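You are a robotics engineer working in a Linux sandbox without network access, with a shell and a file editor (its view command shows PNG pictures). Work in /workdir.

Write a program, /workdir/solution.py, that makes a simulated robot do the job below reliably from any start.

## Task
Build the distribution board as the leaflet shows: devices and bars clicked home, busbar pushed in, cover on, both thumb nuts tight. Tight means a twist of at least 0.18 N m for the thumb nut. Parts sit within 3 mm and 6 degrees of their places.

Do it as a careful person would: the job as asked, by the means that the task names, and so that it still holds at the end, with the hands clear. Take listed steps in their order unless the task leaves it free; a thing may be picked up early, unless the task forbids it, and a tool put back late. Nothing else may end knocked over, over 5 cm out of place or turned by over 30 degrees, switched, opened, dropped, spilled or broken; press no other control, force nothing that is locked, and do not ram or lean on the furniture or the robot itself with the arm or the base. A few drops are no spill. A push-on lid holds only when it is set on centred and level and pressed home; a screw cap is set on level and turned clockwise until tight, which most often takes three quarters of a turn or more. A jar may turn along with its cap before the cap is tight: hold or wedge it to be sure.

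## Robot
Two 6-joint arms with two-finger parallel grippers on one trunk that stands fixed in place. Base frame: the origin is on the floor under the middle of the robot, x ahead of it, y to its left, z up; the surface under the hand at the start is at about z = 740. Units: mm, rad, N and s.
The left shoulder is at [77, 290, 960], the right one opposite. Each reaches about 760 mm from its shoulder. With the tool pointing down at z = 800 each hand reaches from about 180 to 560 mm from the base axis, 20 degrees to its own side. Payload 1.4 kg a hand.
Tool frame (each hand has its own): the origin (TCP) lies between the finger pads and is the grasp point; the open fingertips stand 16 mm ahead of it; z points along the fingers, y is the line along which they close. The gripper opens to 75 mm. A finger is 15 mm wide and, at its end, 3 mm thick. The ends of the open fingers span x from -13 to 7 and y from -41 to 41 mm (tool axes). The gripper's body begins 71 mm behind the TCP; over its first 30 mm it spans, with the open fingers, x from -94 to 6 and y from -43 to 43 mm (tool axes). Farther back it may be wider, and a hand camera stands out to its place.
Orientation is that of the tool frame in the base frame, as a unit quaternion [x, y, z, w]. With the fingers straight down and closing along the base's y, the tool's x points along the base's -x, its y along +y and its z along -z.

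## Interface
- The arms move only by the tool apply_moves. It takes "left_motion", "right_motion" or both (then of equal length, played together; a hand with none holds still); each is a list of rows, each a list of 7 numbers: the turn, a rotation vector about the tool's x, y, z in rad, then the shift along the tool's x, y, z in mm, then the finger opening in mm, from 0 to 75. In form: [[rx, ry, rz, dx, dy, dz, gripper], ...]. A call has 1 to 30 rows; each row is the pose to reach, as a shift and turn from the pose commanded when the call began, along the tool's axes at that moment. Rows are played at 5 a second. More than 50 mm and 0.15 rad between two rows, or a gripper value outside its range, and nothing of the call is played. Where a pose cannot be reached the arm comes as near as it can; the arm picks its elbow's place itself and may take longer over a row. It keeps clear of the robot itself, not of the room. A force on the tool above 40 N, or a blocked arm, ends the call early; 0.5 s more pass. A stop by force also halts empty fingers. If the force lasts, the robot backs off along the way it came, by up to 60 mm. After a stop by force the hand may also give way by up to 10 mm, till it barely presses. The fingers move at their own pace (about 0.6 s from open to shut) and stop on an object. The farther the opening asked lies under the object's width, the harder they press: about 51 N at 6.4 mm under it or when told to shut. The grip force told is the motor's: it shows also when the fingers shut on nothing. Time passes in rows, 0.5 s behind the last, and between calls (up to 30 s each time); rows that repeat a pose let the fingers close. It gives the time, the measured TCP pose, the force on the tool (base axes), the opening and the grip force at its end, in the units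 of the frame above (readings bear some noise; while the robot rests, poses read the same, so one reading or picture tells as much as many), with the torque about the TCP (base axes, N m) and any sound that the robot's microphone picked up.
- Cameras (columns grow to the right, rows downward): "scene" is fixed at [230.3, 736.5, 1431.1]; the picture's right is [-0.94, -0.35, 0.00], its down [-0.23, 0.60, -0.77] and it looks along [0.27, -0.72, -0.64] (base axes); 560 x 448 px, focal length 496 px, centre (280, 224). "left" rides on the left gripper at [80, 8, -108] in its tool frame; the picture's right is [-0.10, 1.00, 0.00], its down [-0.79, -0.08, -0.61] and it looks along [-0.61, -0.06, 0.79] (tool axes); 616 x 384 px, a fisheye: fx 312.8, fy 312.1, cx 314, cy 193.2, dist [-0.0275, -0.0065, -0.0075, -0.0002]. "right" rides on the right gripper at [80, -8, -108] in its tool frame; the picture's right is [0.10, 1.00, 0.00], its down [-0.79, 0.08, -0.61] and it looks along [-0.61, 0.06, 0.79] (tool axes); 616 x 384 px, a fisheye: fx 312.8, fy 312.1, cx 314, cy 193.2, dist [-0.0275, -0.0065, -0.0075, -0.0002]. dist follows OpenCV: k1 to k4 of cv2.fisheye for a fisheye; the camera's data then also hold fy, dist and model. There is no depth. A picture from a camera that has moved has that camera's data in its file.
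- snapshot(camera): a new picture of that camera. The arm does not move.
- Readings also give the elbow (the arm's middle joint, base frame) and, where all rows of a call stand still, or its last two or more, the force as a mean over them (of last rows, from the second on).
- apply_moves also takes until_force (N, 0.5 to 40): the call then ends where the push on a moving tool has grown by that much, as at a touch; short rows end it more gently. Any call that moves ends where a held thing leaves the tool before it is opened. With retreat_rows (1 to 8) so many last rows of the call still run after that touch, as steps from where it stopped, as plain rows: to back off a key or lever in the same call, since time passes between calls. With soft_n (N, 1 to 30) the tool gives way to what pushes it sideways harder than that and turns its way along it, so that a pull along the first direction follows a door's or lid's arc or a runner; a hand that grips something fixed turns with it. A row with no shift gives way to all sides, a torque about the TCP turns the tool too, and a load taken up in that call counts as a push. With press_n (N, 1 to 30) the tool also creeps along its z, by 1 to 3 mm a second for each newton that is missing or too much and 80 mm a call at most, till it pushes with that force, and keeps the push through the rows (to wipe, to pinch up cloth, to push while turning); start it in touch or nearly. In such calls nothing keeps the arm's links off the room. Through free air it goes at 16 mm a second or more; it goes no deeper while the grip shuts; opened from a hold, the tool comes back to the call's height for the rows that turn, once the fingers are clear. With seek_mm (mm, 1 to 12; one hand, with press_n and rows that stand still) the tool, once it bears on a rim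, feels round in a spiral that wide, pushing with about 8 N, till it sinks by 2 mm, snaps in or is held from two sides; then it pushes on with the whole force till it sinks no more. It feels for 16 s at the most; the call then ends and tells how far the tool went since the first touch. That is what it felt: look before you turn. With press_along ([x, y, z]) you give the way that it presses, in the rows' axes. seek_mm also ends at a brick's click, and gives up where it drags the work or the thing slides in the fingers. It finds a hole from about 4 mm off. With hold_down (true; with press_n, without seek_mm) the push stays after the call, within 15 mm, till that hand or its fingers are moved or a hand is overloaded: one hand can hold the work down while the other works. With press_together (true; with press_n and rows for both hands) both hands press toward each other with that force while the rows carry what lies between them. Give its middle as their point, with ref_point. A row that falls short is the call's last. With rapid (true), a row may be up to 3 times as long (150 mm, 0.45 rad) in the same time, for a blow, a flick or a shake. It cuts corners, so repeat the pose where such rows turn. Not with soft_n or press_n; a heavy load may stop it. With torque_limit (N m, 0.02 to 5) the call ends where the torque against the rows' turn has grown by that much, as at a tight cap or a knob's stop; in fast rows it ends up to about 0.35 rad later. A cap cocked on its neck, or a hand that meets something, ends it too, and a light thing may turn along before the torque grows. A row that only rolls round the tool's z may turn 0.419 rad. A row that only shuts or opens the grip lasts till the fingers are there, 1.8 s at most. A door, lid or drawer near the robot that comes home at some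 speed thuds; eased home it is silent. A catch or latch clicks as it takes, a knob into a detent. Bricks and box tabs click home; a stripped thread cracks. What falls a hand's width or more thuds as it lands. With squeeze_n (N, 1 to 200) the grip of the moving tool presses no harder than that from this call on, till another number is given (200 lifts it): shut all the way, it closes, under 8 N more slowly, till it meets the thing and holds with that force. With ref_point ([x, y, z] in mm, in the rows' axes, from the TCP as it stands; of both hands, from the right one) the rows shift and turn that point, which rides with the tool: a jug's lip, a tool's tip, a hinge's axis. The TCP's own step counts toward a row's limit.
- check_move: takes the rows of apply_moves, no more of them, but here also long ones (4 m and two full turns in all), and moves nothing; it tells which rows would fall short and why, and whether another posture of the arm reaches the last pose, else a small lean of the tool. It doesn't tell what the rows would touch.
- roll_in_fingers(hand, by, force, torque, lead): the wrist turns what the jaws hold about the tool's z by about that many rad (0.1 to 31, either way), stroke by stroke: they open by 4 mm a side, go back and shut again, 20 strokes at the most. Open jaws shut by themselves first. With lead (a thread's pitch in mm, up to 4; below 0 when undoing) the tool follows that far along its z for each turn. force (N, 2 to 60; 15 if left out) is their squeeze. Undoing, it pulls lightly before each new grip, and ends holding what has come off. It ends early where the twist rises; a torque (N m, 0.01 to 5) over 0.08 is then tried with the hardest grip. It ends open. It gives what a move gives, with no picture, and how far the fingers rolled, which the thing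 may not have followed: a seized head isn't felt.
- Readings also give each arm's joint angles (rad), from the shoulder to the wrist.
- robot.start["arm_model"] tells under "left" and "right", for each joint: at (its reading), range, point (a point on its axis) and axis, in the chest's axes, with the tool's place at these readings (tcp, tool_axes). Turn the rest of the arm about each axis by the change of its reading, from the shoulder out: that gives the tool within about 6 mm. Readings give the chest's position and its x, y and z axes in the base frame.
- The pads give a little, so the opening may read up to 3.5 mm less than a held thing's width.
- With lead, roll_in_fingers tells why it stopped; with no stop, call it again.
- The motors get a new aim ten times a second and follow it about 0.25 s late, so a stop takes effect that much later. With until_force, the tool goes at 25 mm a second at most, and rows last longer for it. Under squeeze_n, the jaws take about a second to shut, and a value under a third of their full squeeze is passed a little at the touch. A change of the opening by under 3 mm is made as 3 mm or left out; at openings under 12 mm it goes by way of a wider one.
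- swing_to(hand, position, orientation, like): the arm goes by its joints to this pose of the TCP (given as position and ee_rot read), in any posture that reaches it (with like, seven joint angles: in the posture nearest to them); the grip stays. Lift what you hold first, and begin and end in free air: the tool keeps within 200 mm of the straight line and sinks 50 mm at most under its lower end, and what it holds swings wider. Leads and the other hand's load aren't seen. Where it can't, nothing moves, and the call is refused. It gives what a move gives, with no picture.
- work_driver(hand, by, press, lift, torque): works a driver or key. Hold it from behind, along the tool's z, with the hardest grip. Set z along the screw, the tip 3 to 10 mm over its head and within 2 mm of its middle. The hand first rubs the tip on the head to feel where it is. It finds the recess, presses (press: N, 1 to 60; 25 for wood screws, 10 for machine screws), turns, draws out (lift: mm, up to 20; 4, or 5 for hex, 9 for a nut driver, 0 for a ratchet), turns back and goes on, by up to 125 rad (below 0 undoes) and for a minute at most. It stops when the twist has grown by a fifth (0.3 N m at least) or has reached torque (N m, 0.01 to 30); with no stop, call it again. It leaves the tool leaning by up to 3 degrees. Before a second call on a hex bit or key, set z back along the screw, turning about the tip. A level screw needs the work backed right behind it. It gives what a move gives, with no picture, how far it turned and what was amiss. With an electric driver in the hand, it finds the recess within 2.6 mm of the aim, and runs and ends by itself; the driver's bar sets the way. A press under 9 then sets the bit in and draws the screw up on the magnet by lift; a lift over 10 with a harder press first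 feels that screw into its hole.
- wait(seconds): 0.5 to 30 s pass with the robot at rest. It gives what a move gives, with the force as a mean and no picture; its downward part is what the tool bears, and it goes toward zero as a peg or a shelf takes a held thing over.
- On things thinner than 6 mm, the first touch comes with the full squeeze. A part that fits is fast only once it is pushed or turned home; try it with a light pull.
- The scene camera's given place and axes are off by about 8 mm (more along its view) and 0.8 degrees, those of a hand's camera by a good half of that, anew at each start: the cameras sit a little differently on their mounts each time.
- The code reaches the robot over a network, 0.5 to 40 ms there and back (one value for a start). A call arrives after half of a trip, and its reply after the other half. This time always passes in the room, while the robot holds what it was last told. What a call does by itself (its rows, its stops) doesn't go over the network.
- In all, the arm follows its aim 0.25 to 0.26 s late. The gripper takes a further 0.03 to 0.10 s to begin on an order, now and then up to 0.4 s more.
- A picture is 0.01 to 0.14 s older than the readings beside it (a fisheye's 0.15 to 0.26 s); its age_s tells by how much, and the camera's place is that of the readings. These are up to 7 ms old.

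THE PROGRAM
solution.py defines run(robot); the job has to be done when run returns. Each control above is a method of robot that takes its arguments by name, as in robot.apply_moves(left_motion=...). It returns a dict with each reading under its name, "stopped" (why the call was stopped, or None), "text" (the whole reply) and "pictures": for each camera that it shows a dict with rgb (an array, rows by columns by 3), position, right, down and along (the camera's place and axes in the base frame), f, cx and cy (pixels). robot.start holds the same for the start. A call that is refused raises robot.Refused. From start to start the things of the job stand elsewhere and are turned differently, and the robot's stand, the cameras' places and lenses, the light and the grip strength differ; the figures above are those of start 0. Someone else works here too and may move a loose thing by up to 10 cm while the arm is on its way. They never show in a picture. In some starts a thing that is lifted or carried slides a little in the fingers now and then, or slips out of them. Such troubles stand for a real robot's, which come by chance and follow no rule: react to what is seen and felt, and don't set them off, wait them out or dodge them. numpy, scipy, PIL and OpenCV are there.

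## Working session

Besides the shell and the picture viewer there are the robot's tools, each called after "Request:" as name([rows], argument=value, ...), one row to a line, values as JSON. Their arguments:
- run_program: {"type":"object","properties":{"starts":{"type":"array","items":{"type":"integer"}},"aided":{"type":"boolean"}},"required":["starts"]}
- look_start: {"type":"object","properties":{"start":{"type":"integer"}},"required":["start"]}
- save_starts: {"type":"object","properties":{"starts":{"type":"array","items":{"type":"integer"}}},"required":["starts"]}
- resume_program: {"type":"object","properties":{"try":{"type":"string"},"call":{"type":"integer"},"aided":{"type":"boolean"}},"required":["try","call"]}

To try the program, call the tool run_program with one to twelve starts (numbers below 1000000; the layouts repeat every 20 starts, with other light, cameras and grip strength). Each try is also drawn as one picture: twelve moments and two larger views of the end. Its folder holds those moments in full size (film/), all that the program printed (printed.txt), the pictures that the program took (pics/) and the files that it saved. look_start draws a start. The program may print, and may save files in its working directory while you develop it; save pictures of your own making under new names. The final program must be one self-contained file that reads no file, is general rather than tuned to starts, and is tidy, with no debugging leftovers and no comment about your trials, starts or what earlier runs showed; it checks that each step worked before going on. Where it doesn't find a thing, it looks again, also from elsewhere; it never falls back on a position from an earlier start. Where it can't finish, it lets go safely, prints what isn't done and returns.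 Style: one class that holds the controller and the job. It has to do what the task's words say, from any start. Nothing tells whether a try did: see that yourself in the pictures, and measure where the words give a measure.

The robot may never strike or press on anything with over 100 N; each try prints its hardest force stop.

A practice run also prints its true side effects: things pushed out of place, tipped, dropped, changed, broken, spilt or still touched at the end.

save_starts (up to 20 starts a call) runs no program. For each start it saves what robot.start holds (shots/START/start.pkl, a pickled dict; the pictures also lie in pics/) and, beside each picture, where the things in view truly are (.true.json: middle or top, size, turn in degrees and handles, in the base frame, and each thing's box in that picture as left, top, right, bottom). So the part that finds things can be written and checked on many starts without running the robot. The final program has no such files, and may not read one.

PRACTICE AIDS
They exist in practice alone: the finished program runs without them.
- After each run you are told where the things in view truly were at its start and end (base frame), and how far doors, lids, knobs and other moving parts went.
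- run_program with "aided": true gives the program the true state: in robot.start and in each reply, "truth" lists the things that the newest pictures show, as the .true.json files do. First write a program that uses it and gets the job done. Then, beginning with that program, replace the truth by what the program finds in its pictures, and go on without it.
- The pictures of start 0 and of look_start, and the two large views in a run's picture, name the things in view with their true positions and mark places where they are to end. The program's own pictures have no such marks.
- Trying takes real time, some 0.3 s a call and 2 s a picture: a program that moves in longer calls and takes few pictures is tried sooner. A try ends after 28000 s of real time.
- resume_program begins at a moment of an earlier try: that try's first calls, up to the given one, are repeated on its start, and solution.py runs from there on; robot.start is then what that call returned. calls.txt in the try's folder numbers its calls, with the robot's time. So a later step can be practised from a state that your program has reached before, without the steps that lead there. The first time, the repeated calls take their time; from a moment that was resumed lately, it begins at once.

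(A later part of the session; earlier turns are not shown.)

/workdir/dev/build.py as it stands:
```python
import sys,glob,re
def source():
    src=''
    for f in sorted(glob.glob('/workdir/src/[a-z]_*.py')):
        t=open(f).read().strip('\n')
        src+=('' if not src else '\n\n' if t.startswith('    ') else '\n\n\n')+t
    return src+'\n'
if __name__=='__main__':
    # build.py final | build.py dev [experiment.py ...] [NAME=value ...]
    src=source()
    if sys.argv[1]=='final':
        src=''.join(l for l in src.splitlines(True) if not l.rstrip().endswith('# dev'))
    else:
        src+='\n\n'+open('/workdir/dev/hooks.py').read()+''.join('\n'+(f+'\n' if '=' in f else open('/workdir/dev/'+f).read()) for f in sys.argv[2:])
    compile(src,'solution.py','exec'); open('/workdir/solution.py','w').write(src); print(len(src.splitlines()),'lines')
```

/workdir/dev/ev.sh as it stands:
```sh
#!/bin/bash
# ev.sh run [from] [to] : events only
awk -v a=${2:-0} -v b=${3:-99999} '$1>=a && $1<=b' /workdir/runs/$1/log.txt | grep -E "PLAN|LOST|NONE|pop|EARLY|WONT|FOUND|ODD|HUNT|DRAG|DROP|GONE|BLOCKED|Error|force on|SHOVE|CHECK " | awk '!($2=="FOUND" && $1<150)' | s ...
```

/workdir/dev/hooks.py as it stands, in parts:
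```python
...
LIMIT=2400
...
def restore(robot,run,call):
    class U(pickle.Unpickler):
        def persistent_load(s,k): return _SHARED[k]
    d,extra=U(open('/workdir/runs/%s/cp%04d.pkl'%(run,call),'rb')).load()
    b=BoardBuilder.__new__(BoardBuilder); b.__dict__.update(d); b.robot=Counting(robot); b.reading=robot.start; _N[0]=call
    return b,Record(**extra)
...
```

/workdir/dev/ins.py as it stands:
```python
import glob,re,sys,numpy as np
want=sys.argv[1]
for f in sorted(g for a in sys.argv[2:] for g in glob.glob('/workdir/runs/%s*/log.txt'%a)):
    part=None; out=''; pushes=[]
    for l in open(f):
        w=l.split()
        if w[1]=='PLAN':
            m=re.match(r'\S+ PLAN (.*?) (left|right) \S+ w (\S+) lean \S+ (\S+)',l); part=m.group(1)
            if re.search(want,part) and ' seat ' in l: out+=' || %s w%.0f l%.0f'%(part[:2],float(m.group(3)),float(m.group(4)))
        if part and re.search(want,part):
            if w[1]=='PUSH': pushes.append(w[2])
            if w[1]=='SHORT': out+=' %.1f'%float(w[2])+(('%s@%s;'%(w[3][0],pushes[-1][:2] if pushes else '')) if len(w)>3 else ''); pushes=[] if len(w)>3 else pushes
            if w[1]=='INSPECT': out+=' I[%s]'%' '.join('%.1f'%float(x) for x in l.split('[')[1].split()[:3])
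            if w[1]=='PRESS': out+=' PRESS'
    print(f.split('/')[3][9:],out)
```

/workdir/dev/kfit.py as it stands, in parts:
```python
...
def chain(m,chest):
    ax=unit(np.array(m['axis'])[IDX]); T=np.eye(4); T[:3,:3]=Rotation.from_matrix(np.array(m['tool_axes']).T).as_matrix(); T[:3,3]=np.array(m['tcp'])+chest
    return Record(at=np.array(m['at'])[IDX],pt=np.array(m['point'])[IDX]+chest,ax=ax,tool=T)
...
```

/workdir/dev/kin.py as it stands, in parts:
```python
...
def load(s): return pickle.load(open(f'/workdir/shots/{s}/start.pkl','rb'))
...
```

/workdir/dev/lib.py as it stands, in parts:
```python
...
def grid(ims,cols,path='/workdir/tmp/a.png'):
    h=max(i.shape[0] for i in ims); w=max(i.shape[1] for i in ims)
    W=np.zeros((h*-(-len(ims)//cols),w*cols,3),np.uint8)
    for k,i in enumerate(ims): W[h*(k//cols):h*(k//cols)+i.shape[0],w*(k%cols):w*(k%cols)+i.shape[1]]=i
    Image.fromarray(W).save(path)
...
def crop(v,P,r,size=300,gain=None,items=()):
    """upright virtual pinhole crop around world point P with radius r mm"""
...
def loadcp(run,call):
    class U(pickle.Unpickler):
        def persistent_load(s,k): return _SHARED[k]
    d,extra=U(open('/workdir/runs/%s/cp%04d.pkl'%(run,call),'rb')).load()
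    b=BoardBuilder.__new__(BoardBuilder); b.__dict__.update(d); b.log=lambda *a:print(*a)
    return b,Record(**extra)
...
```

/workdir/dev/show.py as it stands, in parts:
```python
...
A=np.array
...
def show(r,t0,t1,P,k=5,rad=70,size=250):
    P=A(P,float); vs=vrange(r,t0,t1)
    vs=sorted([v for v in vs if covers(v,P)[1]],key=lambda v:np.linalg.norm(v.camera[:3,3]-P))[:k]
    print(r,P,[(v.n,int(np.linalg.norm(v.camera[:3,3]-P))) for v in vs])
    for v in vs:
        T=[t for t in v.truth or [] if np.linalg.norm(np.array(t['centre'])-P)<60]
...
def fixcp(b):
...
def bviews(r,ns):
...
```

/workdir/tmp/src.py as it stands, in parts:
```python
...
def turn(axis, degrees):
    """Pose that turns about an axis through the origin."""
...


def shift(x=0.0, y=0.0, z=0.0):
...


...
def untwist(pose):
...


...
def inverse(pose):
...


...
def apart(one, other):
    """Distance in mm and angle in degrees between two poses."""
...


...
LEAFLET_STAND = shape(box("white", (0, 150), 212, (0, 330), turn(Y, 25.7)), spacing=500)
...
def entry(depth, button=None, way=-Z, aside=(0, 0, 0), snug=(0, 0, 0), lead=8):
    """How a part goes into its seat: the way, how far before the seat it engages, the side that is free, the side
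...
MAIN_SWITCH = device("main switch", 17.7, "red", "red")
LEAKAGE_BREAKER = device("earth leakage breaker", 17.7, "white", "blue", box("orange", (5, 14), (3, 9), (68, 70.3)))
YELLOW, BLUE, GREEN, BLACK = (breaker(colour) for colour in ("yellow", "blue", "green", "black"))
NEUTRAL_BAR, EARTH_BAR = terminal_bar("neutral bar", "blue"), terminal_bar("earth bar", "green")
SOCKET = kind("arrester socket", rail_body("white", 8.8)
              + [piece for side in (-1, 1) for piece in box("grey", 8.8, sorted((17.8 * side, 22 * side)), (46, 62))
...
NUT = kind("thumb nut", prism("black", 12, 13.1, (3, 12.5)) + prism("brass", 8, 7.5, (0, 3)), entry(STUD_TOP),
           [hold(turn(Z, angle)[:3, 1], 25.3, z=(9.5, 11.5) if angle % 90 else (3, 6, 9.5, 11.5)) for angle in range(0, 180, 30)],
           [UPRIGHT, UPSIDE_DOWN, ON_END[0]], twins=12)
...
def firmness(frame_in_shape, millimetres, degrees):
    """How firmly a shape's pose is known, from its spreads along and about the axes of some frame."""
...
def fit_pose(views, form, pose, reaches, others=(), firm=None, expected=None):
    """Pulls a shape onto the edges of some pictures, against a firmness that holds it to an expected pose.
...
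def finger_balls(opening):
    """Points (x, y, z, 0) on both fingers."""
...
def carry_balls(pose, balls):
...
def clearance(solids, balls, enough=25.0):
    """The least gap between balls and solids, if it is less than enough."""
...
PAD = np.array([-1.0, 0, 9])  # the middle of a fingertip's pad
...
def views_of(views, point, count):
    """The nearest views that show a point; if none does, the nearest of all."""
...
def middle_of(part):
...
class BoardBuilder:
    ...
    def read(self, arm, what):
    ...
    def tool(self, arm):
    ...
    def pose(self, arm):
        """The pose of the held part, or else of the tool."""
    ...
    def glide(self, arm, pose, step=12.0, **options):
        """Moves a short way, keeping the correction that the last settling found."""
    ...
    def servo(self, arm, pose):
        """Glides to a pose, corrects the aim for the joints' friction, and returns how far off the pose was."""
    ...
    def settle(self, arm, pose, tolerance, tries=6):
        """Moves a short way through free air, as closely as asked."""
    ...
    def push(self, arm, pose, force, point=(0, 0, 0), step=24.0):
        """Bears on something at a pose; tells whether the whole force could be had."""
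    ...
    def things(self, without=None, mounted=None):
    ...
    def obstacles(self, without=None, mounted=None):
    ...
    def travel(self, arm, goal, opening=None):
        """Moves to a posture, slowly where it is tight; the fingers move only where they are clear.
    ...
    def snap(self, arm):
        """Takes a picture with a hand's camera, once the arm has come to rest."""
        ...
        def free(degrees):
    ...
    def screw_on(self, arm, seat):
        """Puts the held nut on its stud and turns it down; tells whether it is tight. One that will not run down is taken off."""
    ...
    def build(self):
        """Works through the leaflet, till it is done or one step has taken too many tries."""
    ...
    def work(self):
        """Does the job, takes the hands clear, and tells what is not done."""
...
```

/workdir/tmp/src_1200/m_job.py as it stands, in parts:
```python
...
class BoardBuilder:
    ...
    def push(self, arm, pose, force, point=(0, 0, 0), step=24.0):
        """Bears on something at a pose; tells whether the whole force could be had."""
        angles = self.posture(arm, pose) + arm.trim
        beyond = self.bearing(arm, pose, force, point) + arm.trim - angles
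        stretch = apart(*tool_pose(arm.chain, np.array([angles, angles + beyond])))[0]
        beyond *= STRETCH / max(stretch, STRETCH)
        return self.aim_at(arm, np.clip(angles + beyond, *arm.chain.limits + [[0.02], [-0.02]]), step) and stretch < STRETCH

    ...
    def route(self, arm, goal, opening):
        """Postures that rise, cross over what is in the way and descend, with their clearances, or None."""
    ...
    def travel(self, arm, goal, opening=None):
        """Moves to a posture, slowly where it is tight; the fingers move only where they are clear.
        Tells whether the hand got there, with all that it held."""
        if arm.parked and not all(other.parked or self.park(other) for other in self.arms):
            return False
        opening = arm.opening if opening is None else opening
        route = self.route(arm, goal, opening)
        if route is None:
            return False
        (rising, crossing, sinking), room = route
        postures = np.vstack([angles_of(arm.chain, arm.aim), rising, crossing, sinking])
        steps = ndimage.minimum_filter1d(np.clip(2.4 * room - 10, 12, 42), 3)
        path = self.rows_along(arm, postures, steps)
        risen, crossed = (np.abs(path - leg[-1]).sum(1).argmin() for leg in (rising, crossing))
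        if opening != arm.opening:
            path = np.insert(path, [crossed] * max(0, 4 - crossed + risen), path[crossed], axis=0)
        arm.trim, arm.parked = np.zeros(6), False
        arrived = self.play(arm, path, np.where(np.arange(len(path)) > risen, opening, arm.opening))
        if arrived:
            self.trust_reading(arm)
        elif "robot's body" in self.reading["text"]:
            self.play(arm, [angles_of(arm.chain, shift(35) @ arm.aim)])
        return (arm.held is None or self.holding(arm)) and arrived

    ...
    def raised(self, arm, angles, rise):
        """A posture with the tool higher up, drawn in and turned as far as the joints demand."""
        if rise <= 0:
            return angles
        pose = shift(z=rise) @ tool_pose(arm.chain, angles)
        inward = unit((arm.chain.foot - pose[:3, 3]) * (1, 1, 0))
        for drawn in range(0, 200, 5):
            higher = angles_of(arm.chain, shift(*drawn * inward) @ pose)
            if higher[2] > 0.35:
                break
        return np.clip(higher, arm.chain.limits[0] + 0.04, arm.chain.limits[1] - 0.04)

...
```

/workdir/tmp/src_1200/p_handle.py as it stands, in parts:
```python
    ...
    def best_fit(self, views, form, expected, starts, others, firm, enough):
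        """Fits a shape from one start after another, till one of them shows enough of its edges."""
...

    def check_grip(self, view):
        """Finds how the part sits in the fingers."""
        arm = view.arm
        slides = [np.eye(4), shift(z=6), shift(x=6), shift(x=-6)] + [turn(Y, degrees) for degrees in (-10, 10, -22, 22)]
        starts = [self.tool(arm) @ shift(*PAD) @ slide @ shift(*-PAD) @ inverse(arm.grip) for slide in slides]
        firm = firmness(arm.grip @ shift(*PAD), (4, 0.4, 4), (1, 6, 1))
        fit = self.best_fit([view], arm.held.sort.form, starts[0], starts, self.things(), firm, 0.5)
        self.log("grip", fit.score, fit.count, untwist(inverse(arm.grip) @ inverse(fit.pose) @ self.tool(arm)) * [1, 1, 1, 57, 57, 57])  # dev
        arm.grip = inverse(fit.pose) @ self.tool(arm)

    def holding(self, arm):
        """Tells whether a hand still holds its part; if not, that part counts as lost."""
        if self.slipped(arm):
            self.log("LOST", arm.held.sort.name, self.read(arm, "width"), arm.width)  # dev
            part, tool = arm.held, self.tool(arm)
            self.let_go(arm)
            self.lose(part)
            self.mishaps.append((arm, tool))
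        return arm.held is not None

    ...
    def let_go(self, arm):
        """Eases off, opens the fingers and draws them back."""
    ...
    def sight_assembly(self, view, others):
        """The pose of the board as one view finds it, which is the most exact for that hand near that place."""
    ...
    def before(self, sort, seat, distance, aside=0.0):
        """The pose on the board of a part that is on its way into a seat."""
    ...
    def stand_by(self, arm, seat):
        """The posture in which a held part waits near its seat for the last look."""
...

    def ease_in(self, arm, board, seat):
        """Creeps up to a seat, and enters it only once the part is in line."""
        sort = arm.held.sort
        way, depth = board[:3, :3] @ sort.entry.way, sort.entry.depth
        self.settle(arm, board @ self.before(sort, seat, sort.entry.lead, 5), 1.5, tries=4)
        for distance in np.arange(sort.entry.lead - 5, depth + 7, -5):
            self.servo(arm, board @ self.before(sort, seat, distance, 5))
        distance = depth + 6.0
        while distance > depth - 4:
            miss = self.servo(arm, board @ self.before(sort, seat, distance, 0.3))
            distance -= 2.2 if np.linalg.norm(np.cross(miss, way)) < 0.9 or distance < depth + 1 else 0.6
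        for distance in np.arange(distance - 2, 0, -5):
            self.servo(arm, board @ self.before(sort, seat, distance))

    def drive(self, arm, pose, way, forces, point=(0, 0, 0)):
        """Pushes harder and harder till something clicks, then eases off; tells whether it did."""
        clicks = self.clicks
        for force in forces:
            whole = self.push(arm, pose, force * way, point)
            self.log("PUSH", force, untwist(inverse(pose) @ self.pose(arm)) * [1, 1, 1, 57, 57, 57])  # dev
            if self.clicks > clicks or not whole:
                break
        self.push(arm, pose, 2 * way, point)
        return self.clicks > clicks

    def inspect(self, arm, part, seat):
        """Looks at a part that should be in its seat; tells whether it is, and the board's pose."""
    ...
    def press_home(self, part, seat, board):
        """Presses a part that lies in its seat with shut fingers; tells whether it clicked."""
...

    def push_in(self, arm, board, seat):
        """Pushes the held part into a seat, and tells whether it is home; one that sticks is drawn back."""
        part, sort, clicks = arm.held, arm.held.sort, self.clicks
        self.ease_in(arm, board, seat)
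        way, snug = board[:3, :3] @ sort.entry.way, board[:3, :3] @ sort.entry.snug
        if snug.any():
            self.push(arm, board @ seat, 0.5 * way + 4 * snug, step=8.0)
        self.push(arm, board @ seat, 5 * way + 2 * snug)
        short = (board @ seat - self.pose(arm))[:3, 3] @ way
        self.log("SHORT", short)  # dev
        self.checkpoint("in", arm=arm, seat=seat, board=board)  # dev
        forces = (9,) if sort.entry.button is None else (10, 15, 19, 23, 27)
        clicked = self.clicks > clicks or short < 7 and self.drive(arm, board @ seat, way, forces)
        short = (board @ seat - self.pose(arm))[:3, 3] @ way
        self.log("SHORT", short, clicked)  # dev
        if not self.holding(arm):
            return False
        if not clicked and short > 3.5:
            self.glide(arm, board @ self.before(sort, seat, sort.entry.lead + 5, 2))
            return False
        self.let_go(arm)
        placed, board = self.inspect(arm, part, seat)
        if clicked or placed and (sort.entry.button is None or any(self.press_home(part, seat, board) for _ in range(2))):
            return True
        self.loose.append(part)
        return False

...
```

```bash
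cd /workdir; for r in runs/031* runs/032* runs/034* runs/035* runs/036*; do b=$(basename $r); grep -E "LOST|FOUND" $r/log.txt | awk -v r=${b:9} '$1>200' | sed -E 's/ +/ /g; s/\[ /[/g; s/earth leakage breaker/RCD/; s/ breaker//; s/arrester //; s/\.[0-9]+//g' | awk -v r=${b:9} 'BEGIN{printf "%s:", r} {if ($2=="LOST") printf " | %s L-%s", $1, $3; else {s=$0; sub(/^[0-9]+ FOUND /,"",s); sub(/\] .*/,"]",s); printf " > %s %s", $1, s}} END{print ""}'; done | cut -c1-420
```

```text
200:
203:
207: > 224 busbar [237 564 747. ] > 312 neutral bar [520 -280 747. ] > 358 neutral bar [555 -240 747. ] | 532 L-earth > 571 earth bar [438 -360 750] | 1264 L-thumb > 1303 thumb nut [484 -223 746] | 1324 L-thumb > 1364 thumb nut [270 -85 746]
211: > 462 earth bar [396 479 747. ] > 511 earth bar [396 479 747. ] | 550 L-earth > 592 earth bar [333 487 747. ]
220: | 1066 L-busbar > 1133 busbar [592 26 748] > 1173 busbar [601 71 747. ]
225: | 216 L-blue > 248 blue [183 111 778. ] | 481 L-earth > 517 socket [608 -334 748 ] > 517 earth bar [473 -317 747. ] | 730 L-RCD > 762 RCD [413 -289 757 ] | 1286 L-busbar > 1311 busbar [342 -168 747. ]
231: | 343 L-neutral > 367 neutral bar [365 -354 747. ] | 461 L-neutral > 525 neutral bar [343 484 747. ] | 1226 L-socket > 1261 socket [295 -58 748 ] | 1413 L-cartridge > 1447 cartridge [544 -269 746 ]
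232: > 366 main switch [581 248 757 ] > 405 green [448 143 777 ] > 658 blue [343 236 748 ] > 658 green [640 90 778. ] > 658 neutral bar [301 75 750]
241:
242:
244: > 376 earth bar [489 236 747. ] | 459 L-earth > 483 earth bar [516 -142 761] > 542 earth bar [502 -153 762] | 566 L-earth > 586 earth bar [464 -254 747. ] | 888 L-yellow > 910 blue [631 79 748 ] > 910 yellow [617 141 757] | 1320 L-green > 1353 green [527 -147 789]
246: > 1556 thumb nut [685 -296 746] > 1600 thumb nut [685 -298 746]
247: | 420 L-earth > 441 earth bar [316 -463 747. ] | 1046 L-cartridge > 1076 cartridge [355 -230 746 ]
248:
249:
250: | 845 L-socket > 883 socket [332 -161 748 ] | 1007 L-cartridge > 1027 cartridge [554 -262 746 ]
252: > 227 main switch [584 251 757 ] | 256 L-busbar > 284 busbar [639 -57 747. ] | 1763 L-thumb > 1802 thumb nut [522 -219 807] | 1982 L-thumb > 2020 thumb nut [409 -282 752]
253: | 490 L-main > 511 main switch [315 -75 757 ] > 511 socket [346 81 748 ] | 657 L-yellow > 691 yellow [517 350 748 ] | 737 L-yellow > 769 yellow [361 181 748 ] | 1007 L-blue > 1041 blue [319 -13 748 ] | 1463 L-thumb > 1497 thumb nut [526 146 806]
254: > 230 busbar [625 109 747. ] | 450 L-earth > 471 earth bar [343 -245 750] | 737 L-yellow > 768 yellow [619 490 748 ] | 1139 L-socket > 1193 socket [375 57 748 ]
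255:
256: > 212 cover [637 -452. 751] > 260 RCD [694 231 757 ] > 353 RCD [680 233 757 ] > 392 RCD [666 238 757 ] > 432 RCD [653 243 757 ] | 672 L-earth > 696 earth bar [558 -83 761 ] | 1118 L-blue > 1146 blue [645 -153 748 ] | 1215 L-blue > 1236 blue [286 -459 777 ] | 1694 L-busbar
257: > 242 busbar [620 -61 747. ] | 1183 L-busbar > 1208 busbar [388 -41 747. ]
258: | 1134 L-cover > 1156 cover [384 -455 751]
259: | 807 L-blue > 860 blue [308 127 748 ]
276: > 219 cover [633 -451 751] > 269 RCD [686 233 757 ] > 361 RCD [669 235 757 ] > 403 RCD [652 241 757 ] > 820 main switch [287 224 757 ]
277: > 244 busbar [615 -125 747. ] > 1023 cartridge [435 -306 746 ] > 1051 cartridge [435 -306 746 ] | 1112 L-busbar > 1135 busbar [433 -246 747. ]
278:
279: > 1189 cover [492 -367 751]
```

```bash
cd /workdir; cat > tmp/v1.py <<'E'
exec(open('/workdir/dev/show.py').read())
C=json.load(open('/workdir/tmp/huntcases.json')); ims=[]
for k in (4,11,26):
    r,t,call,ns,centre,tilt=C[k]; vs=bviews(r,ns); P=A(centre,float); b=fixcp(loadcp(r,call)[0]); print(k,r,t,centre,middle_of(b.lost[-1]))
    vs=views_of(vs,P,5)
    ims+=[crop(v,P,75,270) for v in vs]+[np.zeros((270,270,3),np.uint8)]*(5-len(vs))
grid(ims,5)
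E
python tmp/v1.py
```

```text
4 033_start229 1302.5 [651.0, 121.0, 776.0] [491.41  13.74 905.3 ]
11 033_start222 830.8 [547, 75, 783] [484.62 -13.8  874.43]
26 033_start236 894.9 [252.0, 543.0, 758.0] [342.26 482.66 912.22]
```

View /workdir/tmp/a.png

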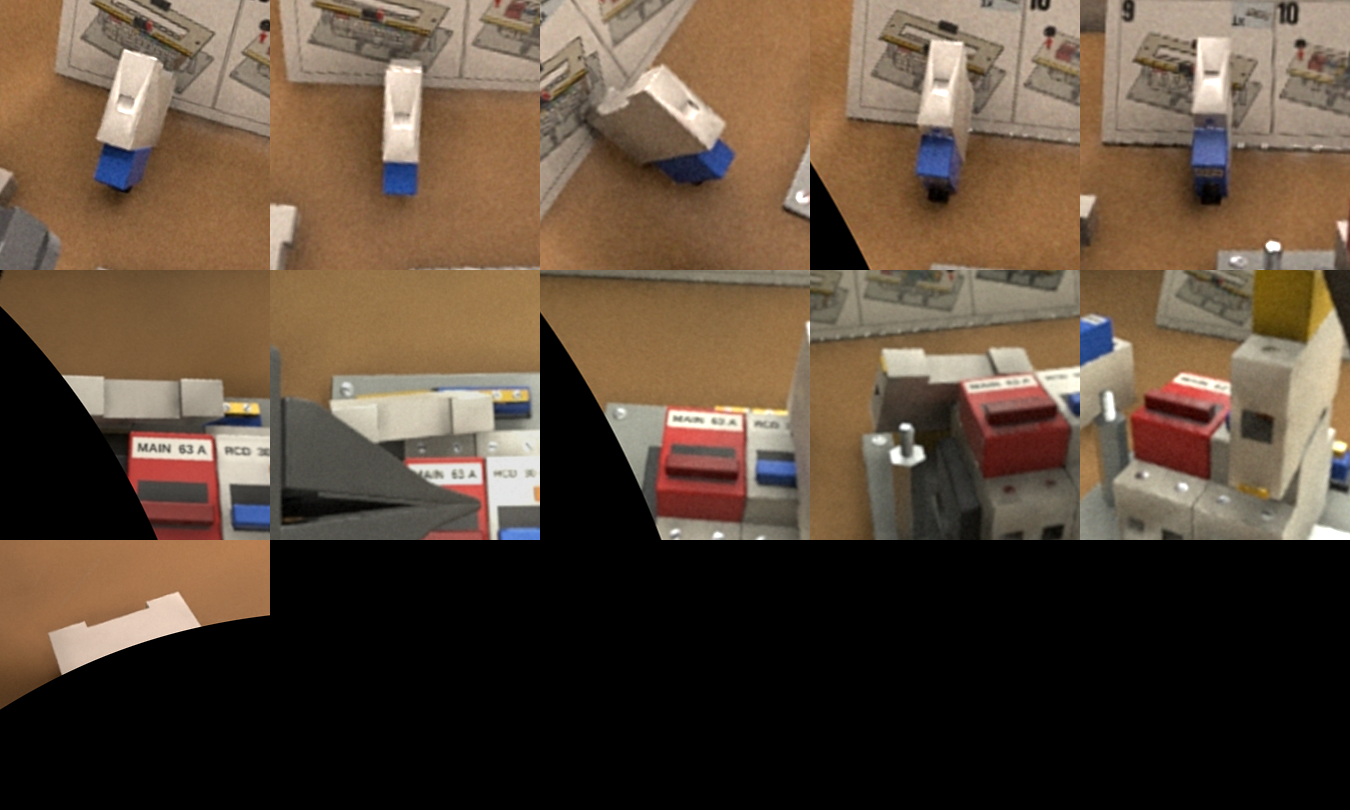

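```bash
cd /workdir; python - <<'E'
p='src/p_handle.py'; s=open(p).read()
old=s[s.index('    def check_grip('):s.index('    def holding(')]
new='''    def check_grip(self, view):
        """Finds how the part sits in the fingers; tells whether that is about as expected."""
        arm = view.arm
        form, expected = arm.held.sort.form, self.pose(arm)
        slides = [np.eye(4), shift(z=6), shift(x=6), shift(x=-6)] + [turn(Y, degrees) for degrees in (-10, 10, -22, 22)]
        starts = [self.tool(arm) @ shift(*PAD) @ slide @ shift(*-PAD) @ inverse(arm.grip) for slide in slides]
        firm = firmness(arm.grip @ shift(*PAD), (4, 0.4, 4), (1, 6, 1))
        fit = max(fit_pose([view], form, expected, (5, 3, 2, 2), self.things(), firm, expected),
                  self.best_fit([view], form, expected, starts, self.things(), firm, 0.5),
                  key=lambda option: option.score - apart(option.pose, expected)[0] / 100)
        self.log("grip", fit.score, fit.count, untwist(inverse(arm.grip) @ inverse(fit.pose) @ self.tool(arm)) * [1, 1, 1, 57, 57, 57])  # dev
        arm.grip = inverse(fit.pose) @ self.tool(arm)
        return apart(fit.pose, expected)[0] < 5

'''
s=s.replace(old,new)
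old=s[s.index('    def ease_in('):s.index('    def drive(')]
new='''    def ease_in(self, arm, board, seat):
        """Creeps up to a seat, and enters it only once the part is in line; tells whether the way was free."""
        sort = arm.held.sort
        way, depth = board[:3, :3] @ sort.entry.way, sort.entry.depth
        if not self.settle(arm, board @ self.before(sort, seat, sort.entry.lead, 5), 1.5, tries=4):
            return False
        for distance in np.arange(sort.entry.lead - 5, depth + 7, -5):
            self.servo(arm, board @ self.before(sort, seat, distance, 5))
        distance = depth + 6.0
        while distance > 0:
            miss = self.servo(arm, board @ self.before(sort, seat, distance, 0.3))
            astray = np.linalg.norm(np.cross(miss, way))
            if astray > 7 or miss @ way < -11:
                return False
            distance -= 5 if distance < depth - 4 else 2.2 if astray < 0.9 or distance < depth + 1 else 0.6
        return True

'''
print(old)
s=s.replace(old,new)
open(p,'w').write(s)
E
cat dev/e12.py
```

```text
    def ease_in(self, arm, board, seat):
        """Creeps up to a seat, and enters it only once the part is in line."""
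        sort = arm.held.sort
        way, depth = board[:3, :3] @ sort.entry.way, sort.entry.depth
        self.settle(arm, board @ self.before(sort, seat, sort.entry.lead, 5), 1.5, tries=4)
        for distance in np.arange(sort.entry.lead - 5, depth + 7, -5):
            self.servo(arm, board @ self.before(sort, seat, distance, 5))
        distance = depth + 6.0
        while distance > depth - 4:
            miss = self.servo(arm, board @ self.before(sort, seat, distance, 0.3))
            distance -= 2.2 if np.linalg.norm(np.cross(miss, way)) < 0.9 or distance < depth + 1 else 0.6
        for distance in np.arange(distance - 2, 0, -5):
            self.servo(arm, board @ self.before(sort, seat, distance))


def run(robot):
    b=BoardBuilder(Counting(robot))
    for arm in b.arms: b.park(arm)
    for arm in b.arms: b.calibrate_arm(arm); b.log('survey',len(b.survey(arm)))
    b.checkpoint('SURVEYED')
    for arm in b.arms: b.park(arm)
```

```bash
cd /workdir; python - <<'E'
p='src/p_handle.py'; s=open(p).read()
old=s[s.index('    def push_in('):]
new='''    def press_in(self, arm, board, seat):
        """Pushes the held part, which has entered its seat, as far as it goes; tells whether it is in, or nearly."""
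        entry, clicks = arm.held.sort.entry, self.clicks
        way, snug = board[:3, :3] @ entry.way, board[:3, :3] @ entry.snug

        def near(short):
            miss = (board @ seat - self.pose(arm))[:3, 3]
            self.log("SHORT", miss @ way, np.linalg.norm(np.cross(miss, way)), self.clicks > clicks)  # dev
            return self.clicks > clicks or miss @ way < short and np.linalg.norm(np.cross(miss, way)) < short + 2

        if snug.any():
            self.push(arm, board @ seat, 0.5 * way + 4 * snug, step=8.0)
        self.push(arm, board @ seat, 5 * way + 2 * snug)
        if near(7) and self.clicks == clicks:
            self.drive(arm, board @ seat, way, (9,) if entry.button is None else (10, 15, 19, 23, 27))
        return near(3.5)

    def push_in(self, arm, board, seat):
        """Puts the held part into a seat, and tells whether it is home; one that sticks is drawn back."""
        part, entry, clicks = arm.held, arm.held.sort.entry, self.clicks
        entered = self.ease_in(arm, board, seat) and self.press_in(arm, board, seat)
        clicked = self.clicks > clicks
        self.log("ENTERED", entered, clicked)  # dev
        if not self.holding(arm):
            return False
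        if not (entered or clicked):
            arm.trim = np.zeros(6)
            self.glide(arm, board @ self.before(part.sort, inverse(board) @ self.pose(arm), entry.lead + 5, 2))
            return False
        self.let_go(arm)
        placed, board = self.inspect(arm, part, seat)
        if clicked or placed and (entry.button is None or any(self.press_home(part, seat, board) for _ in range(2))):
            return True
        self.loose.append(part)
        return False

    def install(self, arm, seat):
        """Brings the held part into a seat, in a few goes. One that has slid far in the fingers gets a second look."""
        part = arm.held
        for _ in range(4):
            if not (self.holding(arm) and self.travel(arm, self.stand_by(arm, seat))):
                break
            view = self.snap(arm)
            if not self.check_grip(view):
                continue
            board = self.sight_assembly(view, [(part.sort.form, self.pose(arm))])
            hand = carry_balls(self.board @ seat @ arm.grip, np.vstack([arm.balls, finger_balls(arm.width)]))
            if clearance(self.obstacles(), hand) < -1.5:
                self.log("GRIP WONT DO")  # dev
                break
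            if self.screw_on(arm, board @ seat) if part.sort is NUT else self.push_in(arm, board, seat):
                part.seat = seat
                self.mounted.append(part)
                return
        self.mishaps.append((arm, self.board @ seat @ arm.grip))
'''
s=s.replace(old,new)
open(p,'w').write(s)
E
grep -h -c "out of reach" runs/03[456]*/log.txt | tr '\n' ' '; grep -B1 -A1 "out of reach" runs/03[456]*/log.txt | cut -c1-230 | head -20; grep -h "def holding" -A10 src/p_handle.py | head -12
```

```text
0 0 0 0 0 0 0 0 0 1 1 0 20 0 0 0 0 0 0 0 runs/035_start253/log.txt-739.7   #587 l 2 rows [ 451.9   82.5 1031.4] err [-0.   0.4 -1.3] F [ 0.6 -0.5 -0.1] w 54.40 g 0.00  
runs/035_start253/log.txt:740.6   #588 l 4 rows [ 450.8   84.9 1040.6] err [  4.7 -15.9 -31.3] F [-1.   1.2 -0.7] w 54.40 g 0.00  left hand out of reach, approached as far as the arm can: row 2 (row 2: joint 4 at its end (1 is at 
runs/035_start253/log.txt-740.6 CHECKPOINT step 588
--
runs/035_start254/log.txt-1141.0   #908 r 2 rows [314.7  31.1 930.3] err [0.1 0.  1.3] F [ 0.1 -1.   0.3] w 53.70 g 0.10  
runs/035_start254/log.txt:1141.9   #909 r 4 rows [316.   32.5 940.9] err [  0.6   0.8 -33.2] F [2.3 2.8 0.9] w 53.70 g 0.00  right hand out of reach, approached as far as the arm can: row 2 (row 2: joint 4 at its end (1 is at the 
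runs/035_start254/log.txt-1141.9 CHECKPOINT step 909
--
runs/036_start256/log.txt-1909.5   #1503 view 233 right
runs/036_start256/log.txt:1911.7   #1504 r 13 rows [ 420.8 -187.3  961.9] err [-68.7 -25.1  35.8] F [-0.8 -0.7  0.2] w 0.00 g 43.20  right hand out of reach, approached as far as the arm can: row 8 (row 8: joint 4 at its end (1 is
runs/036_start256/log.txt:1912.6   #1505 r 10 rows [ 433.9 -197.9  957.9] err [-88.6 148.6  36.1] F [-0.5 -0.3 -0.6] w 0.00 g 43.30  right hand out of reach, approached as far as the arm can: row 2 (row 2: joint 4 at its end (1 is
runs/036_start256/log.txt-1914.9   #1506 r 8 rows [ 263.2 -459.1  933.4] err [ 0.3  0.8 -1.6] F [-0.5  0.7 -0.6] w 0.00 g 42.70  
--
runs/036_start256/log.txt-1915.7   #1508 view 234 right
runs/036_start256/log.txt:1918.4   #1509 r 11 rows [ 389.7 -515.   937.7] err [-13.6   2.2   3.1] F [ 1.1 -0.2  1.1] w 0.00 g 42.90  right hand out of reach, approached as far as the arm can: row 11 (row 11: joint 6 at its end (1 
runs/036_start256/log.txt:1919.2   #1510 r 6 rows [ 393.2 -509.2  935.8] err [ -50.6 -112.2    0.1] F [ 0.4 -0.4 -0.3] w 0.00 g 43.30  right hand out of reach, approached as far as the arm can: row 1 (row 1: joint 6 at its end (1 
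runs/036_start256/log.txt:1919.9   #1511 r 6 rows [ 397.3 -506.7  936. ] err [-126.5  -69.6    0.4] F [ 0.6  0.3 -0.2] w 0.00 g 42.80  right hand out of reach, approached as far as the arm can: row 1 (row 1: joint 6 at its end (1 
runs/036_start256/log.txt:1920.7   #1512 r 10 rows [ 406.4 -498.9  936.6] err [-157.1 -263.1   -0.6] F [-2.4  0.5  0. ] w 0.00 g 42.80  right hand out of reach, approached as far as the arm can: row 1 (row 1: joint 6 at its end (1
runs/036_start256/log.txt-1920.7 HUNT [439.17 -47.69 772.83] False
--
    def holding(self, arm):
        """Tells whether a hand still holds its part; if not, that part counts as lost."""
        if self.slipped(arm):
            self.log("LOST", arm.held.sort.name, self.read(arm, "width"), arm.width)  # dev
            part, tool = arm.held, self.tool(arm)
            self.let_go(arm)
            self.lose(part)
            self.mishaps.append((arm, tool))
        return arm.held is not None

    def take_aim(self, part, move):
```

```bash
cd /workdir; awk '$1>=1905 && $1<=1925' runs/036_start256/log.txt | sed -E 's/ +/ /g' | cut -c1-420; grep "out of reach" runs/036_start256/log.txt | awk '{printf "%s ",$1}'; sed -n '/^def angles_of/,/^def [a-z]/p;/^def slack/,/^def [a-z]/p' src/d_arm.py
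```

```text
1906.7 #1498 r 16 rows [284.9 -97.7 936.5] err [ 0.8 0.5 -1.1] F [1.7 1.3 1. ] w 0.00 g 42.50 
1907.4 #1499 r 1 rows [284.8 -97.9 936.4] err [ 0.6 0.3 -1.2] F [0.9 0.2 0. ] w 0.00 g 42.90 
1907.4 #1500 view 232 right
1908.8 #1501 r 4 rows [ 286.8 -256.9 935.8] err [ 2.8 1.9 -0.5] F [1.1 0.8 0.4] w 0.00 g 43.10 
1909.5 #1502 r 1 rows [ 286.6 -257.1 935.7] err [ 2.5 1.7 -0.6] F [0.7 1. 0.2] w 0.00 g 43.30 
1909.5 #1503 view 233 right
1911.7 #1504 r 13 rows [ 420.8 -187.3 961.9] err [-68.7 -25.1 35.8] F [-0.8 -0.7 0.2] w 0.00 g 43.20 right hand out of reach, approached as far as the arm can: row 8 (row 8: joint 4 at its end (1 is at the shoulder); short by 10.0 mm and 0.07 rad)
1912.6 #1505 r 10 rows [ 433.9 -197.9 957.9] err [-88.6 148.6 36.1] F [-0.5 -0.3 -0.6] w 0.00 g 43.30 right hand out of reach, approached as far as the arm can: row 2 (row 2: joint 4 at its end (1 is at the shoulder); short by 20.0 mm and 0.122 rad)
1914.9 #1506 r 8 rows [ 263.2 -459.1 933.4] err [ 0.3 0.8 -1.6] F [-0.5 0.7 -0.6] w 0.00 g 42.70 
1915.7 #1507 r 1 rows [ 263.3 -459. 933.5] err [0.1 0.1 0.1] F [ 0.5 1. -0.2] w 0.00 g 42.80 
1915.7 #1508 view 234 right
1918.4 #1509 r 11 rows [ 389.7 -515. 937.7] err [-13.6 2.2 3.1] F [ 1.1 -0.2 1.1] w 0.00 g 42.90 right hand out of reach, approached as far as the arm can: row 11 (row 11: joint 6 at its end (1 is at the shoulder); short by 13.0 mm and 0.122 rad)
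1919.2 #1510 r 6 rows [ 393.2 -509.2 935.8] err [ -50.6 -112.2 0.1] F [ 0.4 -0.4 -0.3] w 0.00 g 43.30 right hand out of reach, approached as far as the arm can: row 1 (row 1: joint 6 at its end (1 is at the shoulder); short by 14.0 mm and 0.087 rad)
1919.9 #1511 r 6 rows [ 397.3 -506.7 936. ] err [-126.5 -69.6 0.4] F [ 0.6 0.3 -0.2] w 0.00 g 42.80 right hand out of reach, approached as far as the arm can: row 1 (row 1: joint 6 at its end (1 is at the shoulder); short by 18.0 mm and 0.105 rad)
1920.7 #1512 r 10 rows [ 406.4 -498.9 936.6] err [-157.1 -263.1 -0.6] F [-2.4 0.5 0. ] w 0.00 g 42.80 right hand out of reach, approached as far as the arm can: row 1 (row 1: joint 6 at its end (1 is at the shoulder); short by 19.0 mm and 0.087 rad)
1920.7 HUNT [439.17 -47.69 772.83] False
1920.7 SEARCH 4 ['busbar']
1911.7 1912.6 1918.4 1919.2 1919.9 1920.7 1968.1 1968.9 1978.9 1979.6 2029.5 2030.2 2040.2 2041.0 2096.5 2097.4 2103.1 2103.8 2104.5 2105.3 def angles_of(chain, pose):
    """The inverse of tool_pose; out of reach the arm comes out stretched."""
    wrist = pose[..., :3, :3] @ chain.wrist + pose[..., :3, 3] - chain.foot
    front, ahead = pose[..., :3, 0], pose[..., :3, 2]
    outward = unit(wrist * (1, 1, 0))
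    side = np.cross(Z, outward)
    link = unit(ahead - dot(ahead, side)[..., None] * side)
    joint = wrist - chain.links[2] * link
    far, high, (upper, fore) = dot(joint, outward) - chain.lead, joint[..., 2], chain.links[:2]
    elbow = np.arccos(np.clip((far ** 2 + high ** 2 - upper ** 2 - fore ** 2) / (2 * upper * fore), -1, 1))
    shoulder = np.arctan2(far, high) - np.arctan2(fore * np.sin(elbow), upper + fore * np.cos(elbow))
    pitch = np.pi - np.arctan2(dot(link, outward), -link[..., 2]) - shoulder - elbow
    back = np.cross(side, link)
    return np.stack([np.arctan2(outward[..., 1], outward[..., 0]), shoulder, elbow, pitch,
                     np.arcsin(dot(ahead, side)), np.arctan2(dot(front, np.cross(ahead, back)), dot(front, back))], -1)


def slack(chain, angles):
def slack(chain, angles):
    """Radians to the nearest joint limit; a nearly stretched elbow counts as one."""
    room = np.minimum(angles - chain.limits[0], chain.limits[1] - angles).min(-1)
    return np.minimum(room, angles[..., 2] - 0.3)


def joint_errors(errors, angles):
```

```bash
cd /workdir; python - <<'E'
p='src/m_job.py'; s=open(p).read()
s=s.replace('''        route = self.route(arm, goal, opening)
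''','''        route = self.route(arm, limited(arm.chain, goal, 0.04), opening)
''')
s=s.replace('''np.clip(angles + beyond, *arm.chain.limits + [[0.02], [-0.02]])''','''limited(arm.chain, angles + beyond, 0.02)''')
s=s.replace('''np.clip(higher, arm.chain.limits[0] + 0.04, arm.chain.limits[1] - 0.04)''','''limited(arm.chain, higher, 0.04)''')
open(p,'w').write(s)
p='src/d_arm.py'; s=open(p).read()
s=s.replace('''def joint_errors(''','''def limited(chain, angles, margin):
    return np.clip(angles, chain.limits[0] + margin, chain.limits[1] - margin)


def joint_errors(''')
open(p,'w').write(s)
E
cat > dev/res.py <<'E'
def run(robot):
    b,_=restore(robot,RUN,CALL)
    b.leaflet=(LEAFLET_STAND,b.leaflet[1]); b.look_round=lambda:None
    b.work()
E
python dev/build.py dev res.py "RUN='036_start256'" CALL=1369 LIMIT=3500
```

```text
2404 lines
```

Request:
resume_program(try="036_start256", call=1369)

```text
start 256: the program crashed; ended at 1698 s after 0 calls; force stops 1, the hardest at 40 N; side effects: none; picture: runs/037_start256/film.png
truly, at the start (base frame, mm): comb busbar middle [639.0, -3.0, 747.0], turned 95.0 degrees; board cover middle [676.0, -373.0, 751.0], turned 179.0 degrees; main switch middle [482.0, 407.0, 758.0], turned 59.0 degrees; earth leakage breaker middle [739.0, 217.0, 758.0], turned -2.0 degrees; circuit breaker middle [652.0, 316.0, 777.0], turned -70.0 degrees; circuit breaker middle [608.0, 182.0, 777.0], turned -109.0 degrees; circuit breaker middle [540.0, 231.0, 777.0], turned -93.0 degrees; circuit breaker middle [391.0, 233.0, 777.0], turned -97.0 degrees; circuit breaker middle [388.0, 301.0, 777.0], turned -73.0 degrees; circuit breaker middle [508.0, 291.0, 777.0], turned -80.0 degrees; arrester socket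 middle [596.0, -229.0, 749.0], turned -5.0 degrees; end stop middle [219.0, -119.0, 745.0], turned 112.0 degrees; arrester cartridge middle [369.0, -55.0, 747.0], turned -174.0 degrees; neutral bar middle [349.0, -322.0, 747.0], turned 140.0 degrees; earth bar middle [377.0, 9.0, 747.0], turned 98.0 degrees; thumb nut middle [486.0, -352.0, 746.0], turned 120.0 degrees
truly, at the end (base frame, mm): comb busbar middle [444.0, -45.0, 770.0], turned -86.0 degrees; board cover middle [639.0, -450.0, 751.0], turned 177.0 degrees; main switch middle [495.0, 56.0, 788.0], turned -90.0 degrees; earth leakage breaker middle [495.0, 20.0, 788.0], turned -90.0 degrees; circuit breaker middle [495.0, -7.0, 788.0], turned -90.0 degrees; circuit breaker middle [495.0, -61.0, 788.0], turned -90.0 degrees; circuit breaker middle [495.0, -43.0, 788.0], turned -90.0 degrees; circuit breaker middle [495.0, -25.0, 788.0], turned -90.0 degrees; circuit breaker middle [495.0, -79.0, 788.0], turned -90.0 degrees; circuit breaker middle [495.0, -97.0, 788.0], turned -90.0 degrees; arrester socket middle [495.0, -115.0, 782.0], turned -90.0 degrees; end stop middle [495.0, -129.0, 768.0], turned -90.0 degrees; arrester cartridge middle [495.0, -115.0, 813.0], turned -91.0 degrees; neutral bar middle [559.0, 25.0, 759.0], turned 90.0 degrees; earth bar middle [559.0, -85.0, 759.0], turned 90.0 degrees; thumb nut middle [486.0, -352.0, 746.0], turned 120.0 degrees
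Traceback (most recent call last):
  File "solution.py", line 2398, in run
    b.work()
    ~~~~~~^^
  File "solution.py", line 2337, in work
    self.build()
    ~~~~~~~~~~^^
  File "solution.py", line 2317, in build
    self.checkpoint("step")  # dev
    ~~~~~~~~~~~~~~~^^^^^^^^
  File "solution.py", line 2384, in _checkpoint
    with open('cp%04d.pkl'%_N[0],'wb') as f: P(f).dump(({k:v for k,v in self.__dict__.items() if k not in('robot','reading','views')},extra))
                                             ~~~~~~~~~^^^^^^^^^^^^^^^^^^^^^^^^^^^^^^^^^^^^^^^^^^^^^^^^^^^^^^^^^^^^^^^^^^^^^^^^^^^^^^^^^^^^^^^
AttributeError: Can't get local object 'run.<locals>.<lambda>'
```

```bash
cd /workdir; sed -i 's/b.look_round=lambda:None/BoardBuilder.look_round=lambda s:None/' dev/res.py; python dev/build.py dev res.py "RUN='036_start256'" CALL=1369 LIMIT=3500
```

```text
2404 lines
```

Request:
resume_program(try="036_start256", call=1369)

```text
start 256: the program ran to its end; ended at 2409 s after 448 calls; force stops 0; side effects: none; picture: runs/038_start256/film.png
truly, at the start (base frame, mm): comb busbar middle [639.0, -3.0, 747.0], turned 95.0 degrees; board cover middle [676.0, -373.0, 751.0], turned 179.0 degrees; main switch middle [482.0, 407.0, 758.0], turned 59.0 degrees; earth leakage breaker middle [739.0, 217.0, 758.0], turned -2.0 degrees; circuit breaker middle [652.0, 316.0, 777.0], turned -70.0 degrees; circuit breaker middle [608.0, 182.0, 777.0], turned -109.0 degrees; circuit breaker middle [540.0, 231.0, 777.0], turned -93.0 degrees; circuit breaker middle [391.0, 233.0, 777.0], turned -97.0 degrees; circuit breaker middle [388.0, 301.0, 777.0], turned -73.0 degrees; circuit breaker middle [508.0, 291.0, 777.0], turned -80.0 degrees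; arrester socket middle [596.0, -229.0, 749.0], turned -5.0 degrees; end stop middle [219.0, -119.0, 745.0], turned 112.0 degrees; arrester cartridge middle [369.0, -55.0, 747.0], turned -174.0 degrees; neutral bar middle [349.0, -322.0, 747.0], turned 140.0 degrees; earth bar middle [377.0, 9.0, 747.0], turned 98.0 degrees; thumb nut middle [486.0, -352.0, 746.0], turned 120.0 degrees
truly, at the end (base frame, mm): comb busbar middle [448.0, -45.0, 776.0], turned 90.0 degrees; board cover middle [496.0, -31.0, 809.0], turned -90.0 degrees; main switch middle [495.0, 56.0, 788.0], turned -90.0 degrees; earth leakage breaker middle [495.0, 20.0, 788.0], turned -90.0 degrees; circuit breaker middle [495.0, -7.0, 788.0], turned -90.0 degrees; circuit breaker middle [495.0, -61.0, 788.0], turned -90.0 degrees; circuit breaker middle [495.0, -43.0, 788.0], turned -90.0 degrees; circuit breaker middle [495.0, -25.0, 788.0], turned -90.0 degrees; circuit breaker middle [495.0, -79.0, 788.0], turned -90.0 degrees; circuit breaker middle [495.0, -97.0, 788.0], turned -90.0 degrees; arrester socket middle [495.0, -115.0, 782.0], turned -90.0 degrees; end stop middle [495.0, -129.0, 768.0], turned -90.0 degrees; arrester cartridge middle [495.0, -115.0, 813.0], turned -91.0 degrees; thumb nut middle [495.0, -162.0, 807.0], turned -61.0 degrees; thumb nut middle [495.0, 102.0, 807.0], turned 176.0 degrees
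```

```bash
cd /workdir; bash dev/ev.sh 038_start256 1690; grep -E "SHORT|ENTERED|INSPECT|grip |NUT top" runs/038_start256/log.txt | cut -c1-120
```

```text
1720.4 HUNT [439.1 -47.6 772.8] True
1720.4 FOUND busbar [443.1 -46.1 768.8] [0 1 0] 0.6 0.3
1720.4 EARLY busbar
1720.4 DRAG busbar R [443.1 -46.1 768.8] [-131.5 -47.8 0] [-0 0 -1]
1773.6 FOUND busbar [382.6 -43.5 747] [0 0 1] 0.6 0.9
1773.6 PLAN busbar R 11 w 16 lean 20 20 at [383 -44 747] [278.6 -3.7 740]
1796.4 PLAN busbar L 3 w 16 lean 45 45 at [278 -3 747] seat
1835.9 PLAN cover R 7 w 11 lean 30 30 at [637 -452 751] seat
1883.3 PLAN thumb nut L 11.2 w 25.3 lean 15 15 at [333 -159 746] seat
2127.4 PLAN thumb nut R 9.8 w 25.3 lean 15 15 at [485 -354 746] seat
1790.9 grip 0.61 302.50 [ 0.61 -0.09 -1.12 -0.19 -1.35 -0.08]
1821.0 grip 0.72 141.00 [ 0.44  0.    0.18 -0.03  0.22 -0.05]
1829.9 SHORT -3.32 1.43 False
1832.0 SHORT -2.14 1.44 False
1832.0 ENTERED True False
1835.9 INSPECT busbar 0.69 191.50 [ 2.01  0.39  0.21 -0.05  0.03  0.12]
1862.8 grip 0.61 448.50 [ 0.63  0.06 -1.7  -0.43  0.1   0.42]
1877.8 SHORT -0.35 1.06 False
1879.6 SHORT 0.69 0.86 False
1879.6 ENTERED True False
1883.3 INSPECT cover 0.54 340.00 [ 0.04  0.85  0.41 -0.14  0.09 -0.21]
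1909.1 grip 0.58 36.00 [-2.31  0.02  2.25  0.01  0.95 -0.04]
1920.1 NUT top 13.54 [-0.35  0.73] 12.78
2146.6 grip 0.40 30.50 [-0.27 -0.05  0.6   0.   -1.42  0.01]
2159.9 NUT top 12.24 [0.2  0.39] 11.91
```

```bash
cd /workdir; python dev/build.py dev LIMIT=4000
```

```text
2395 lines
```

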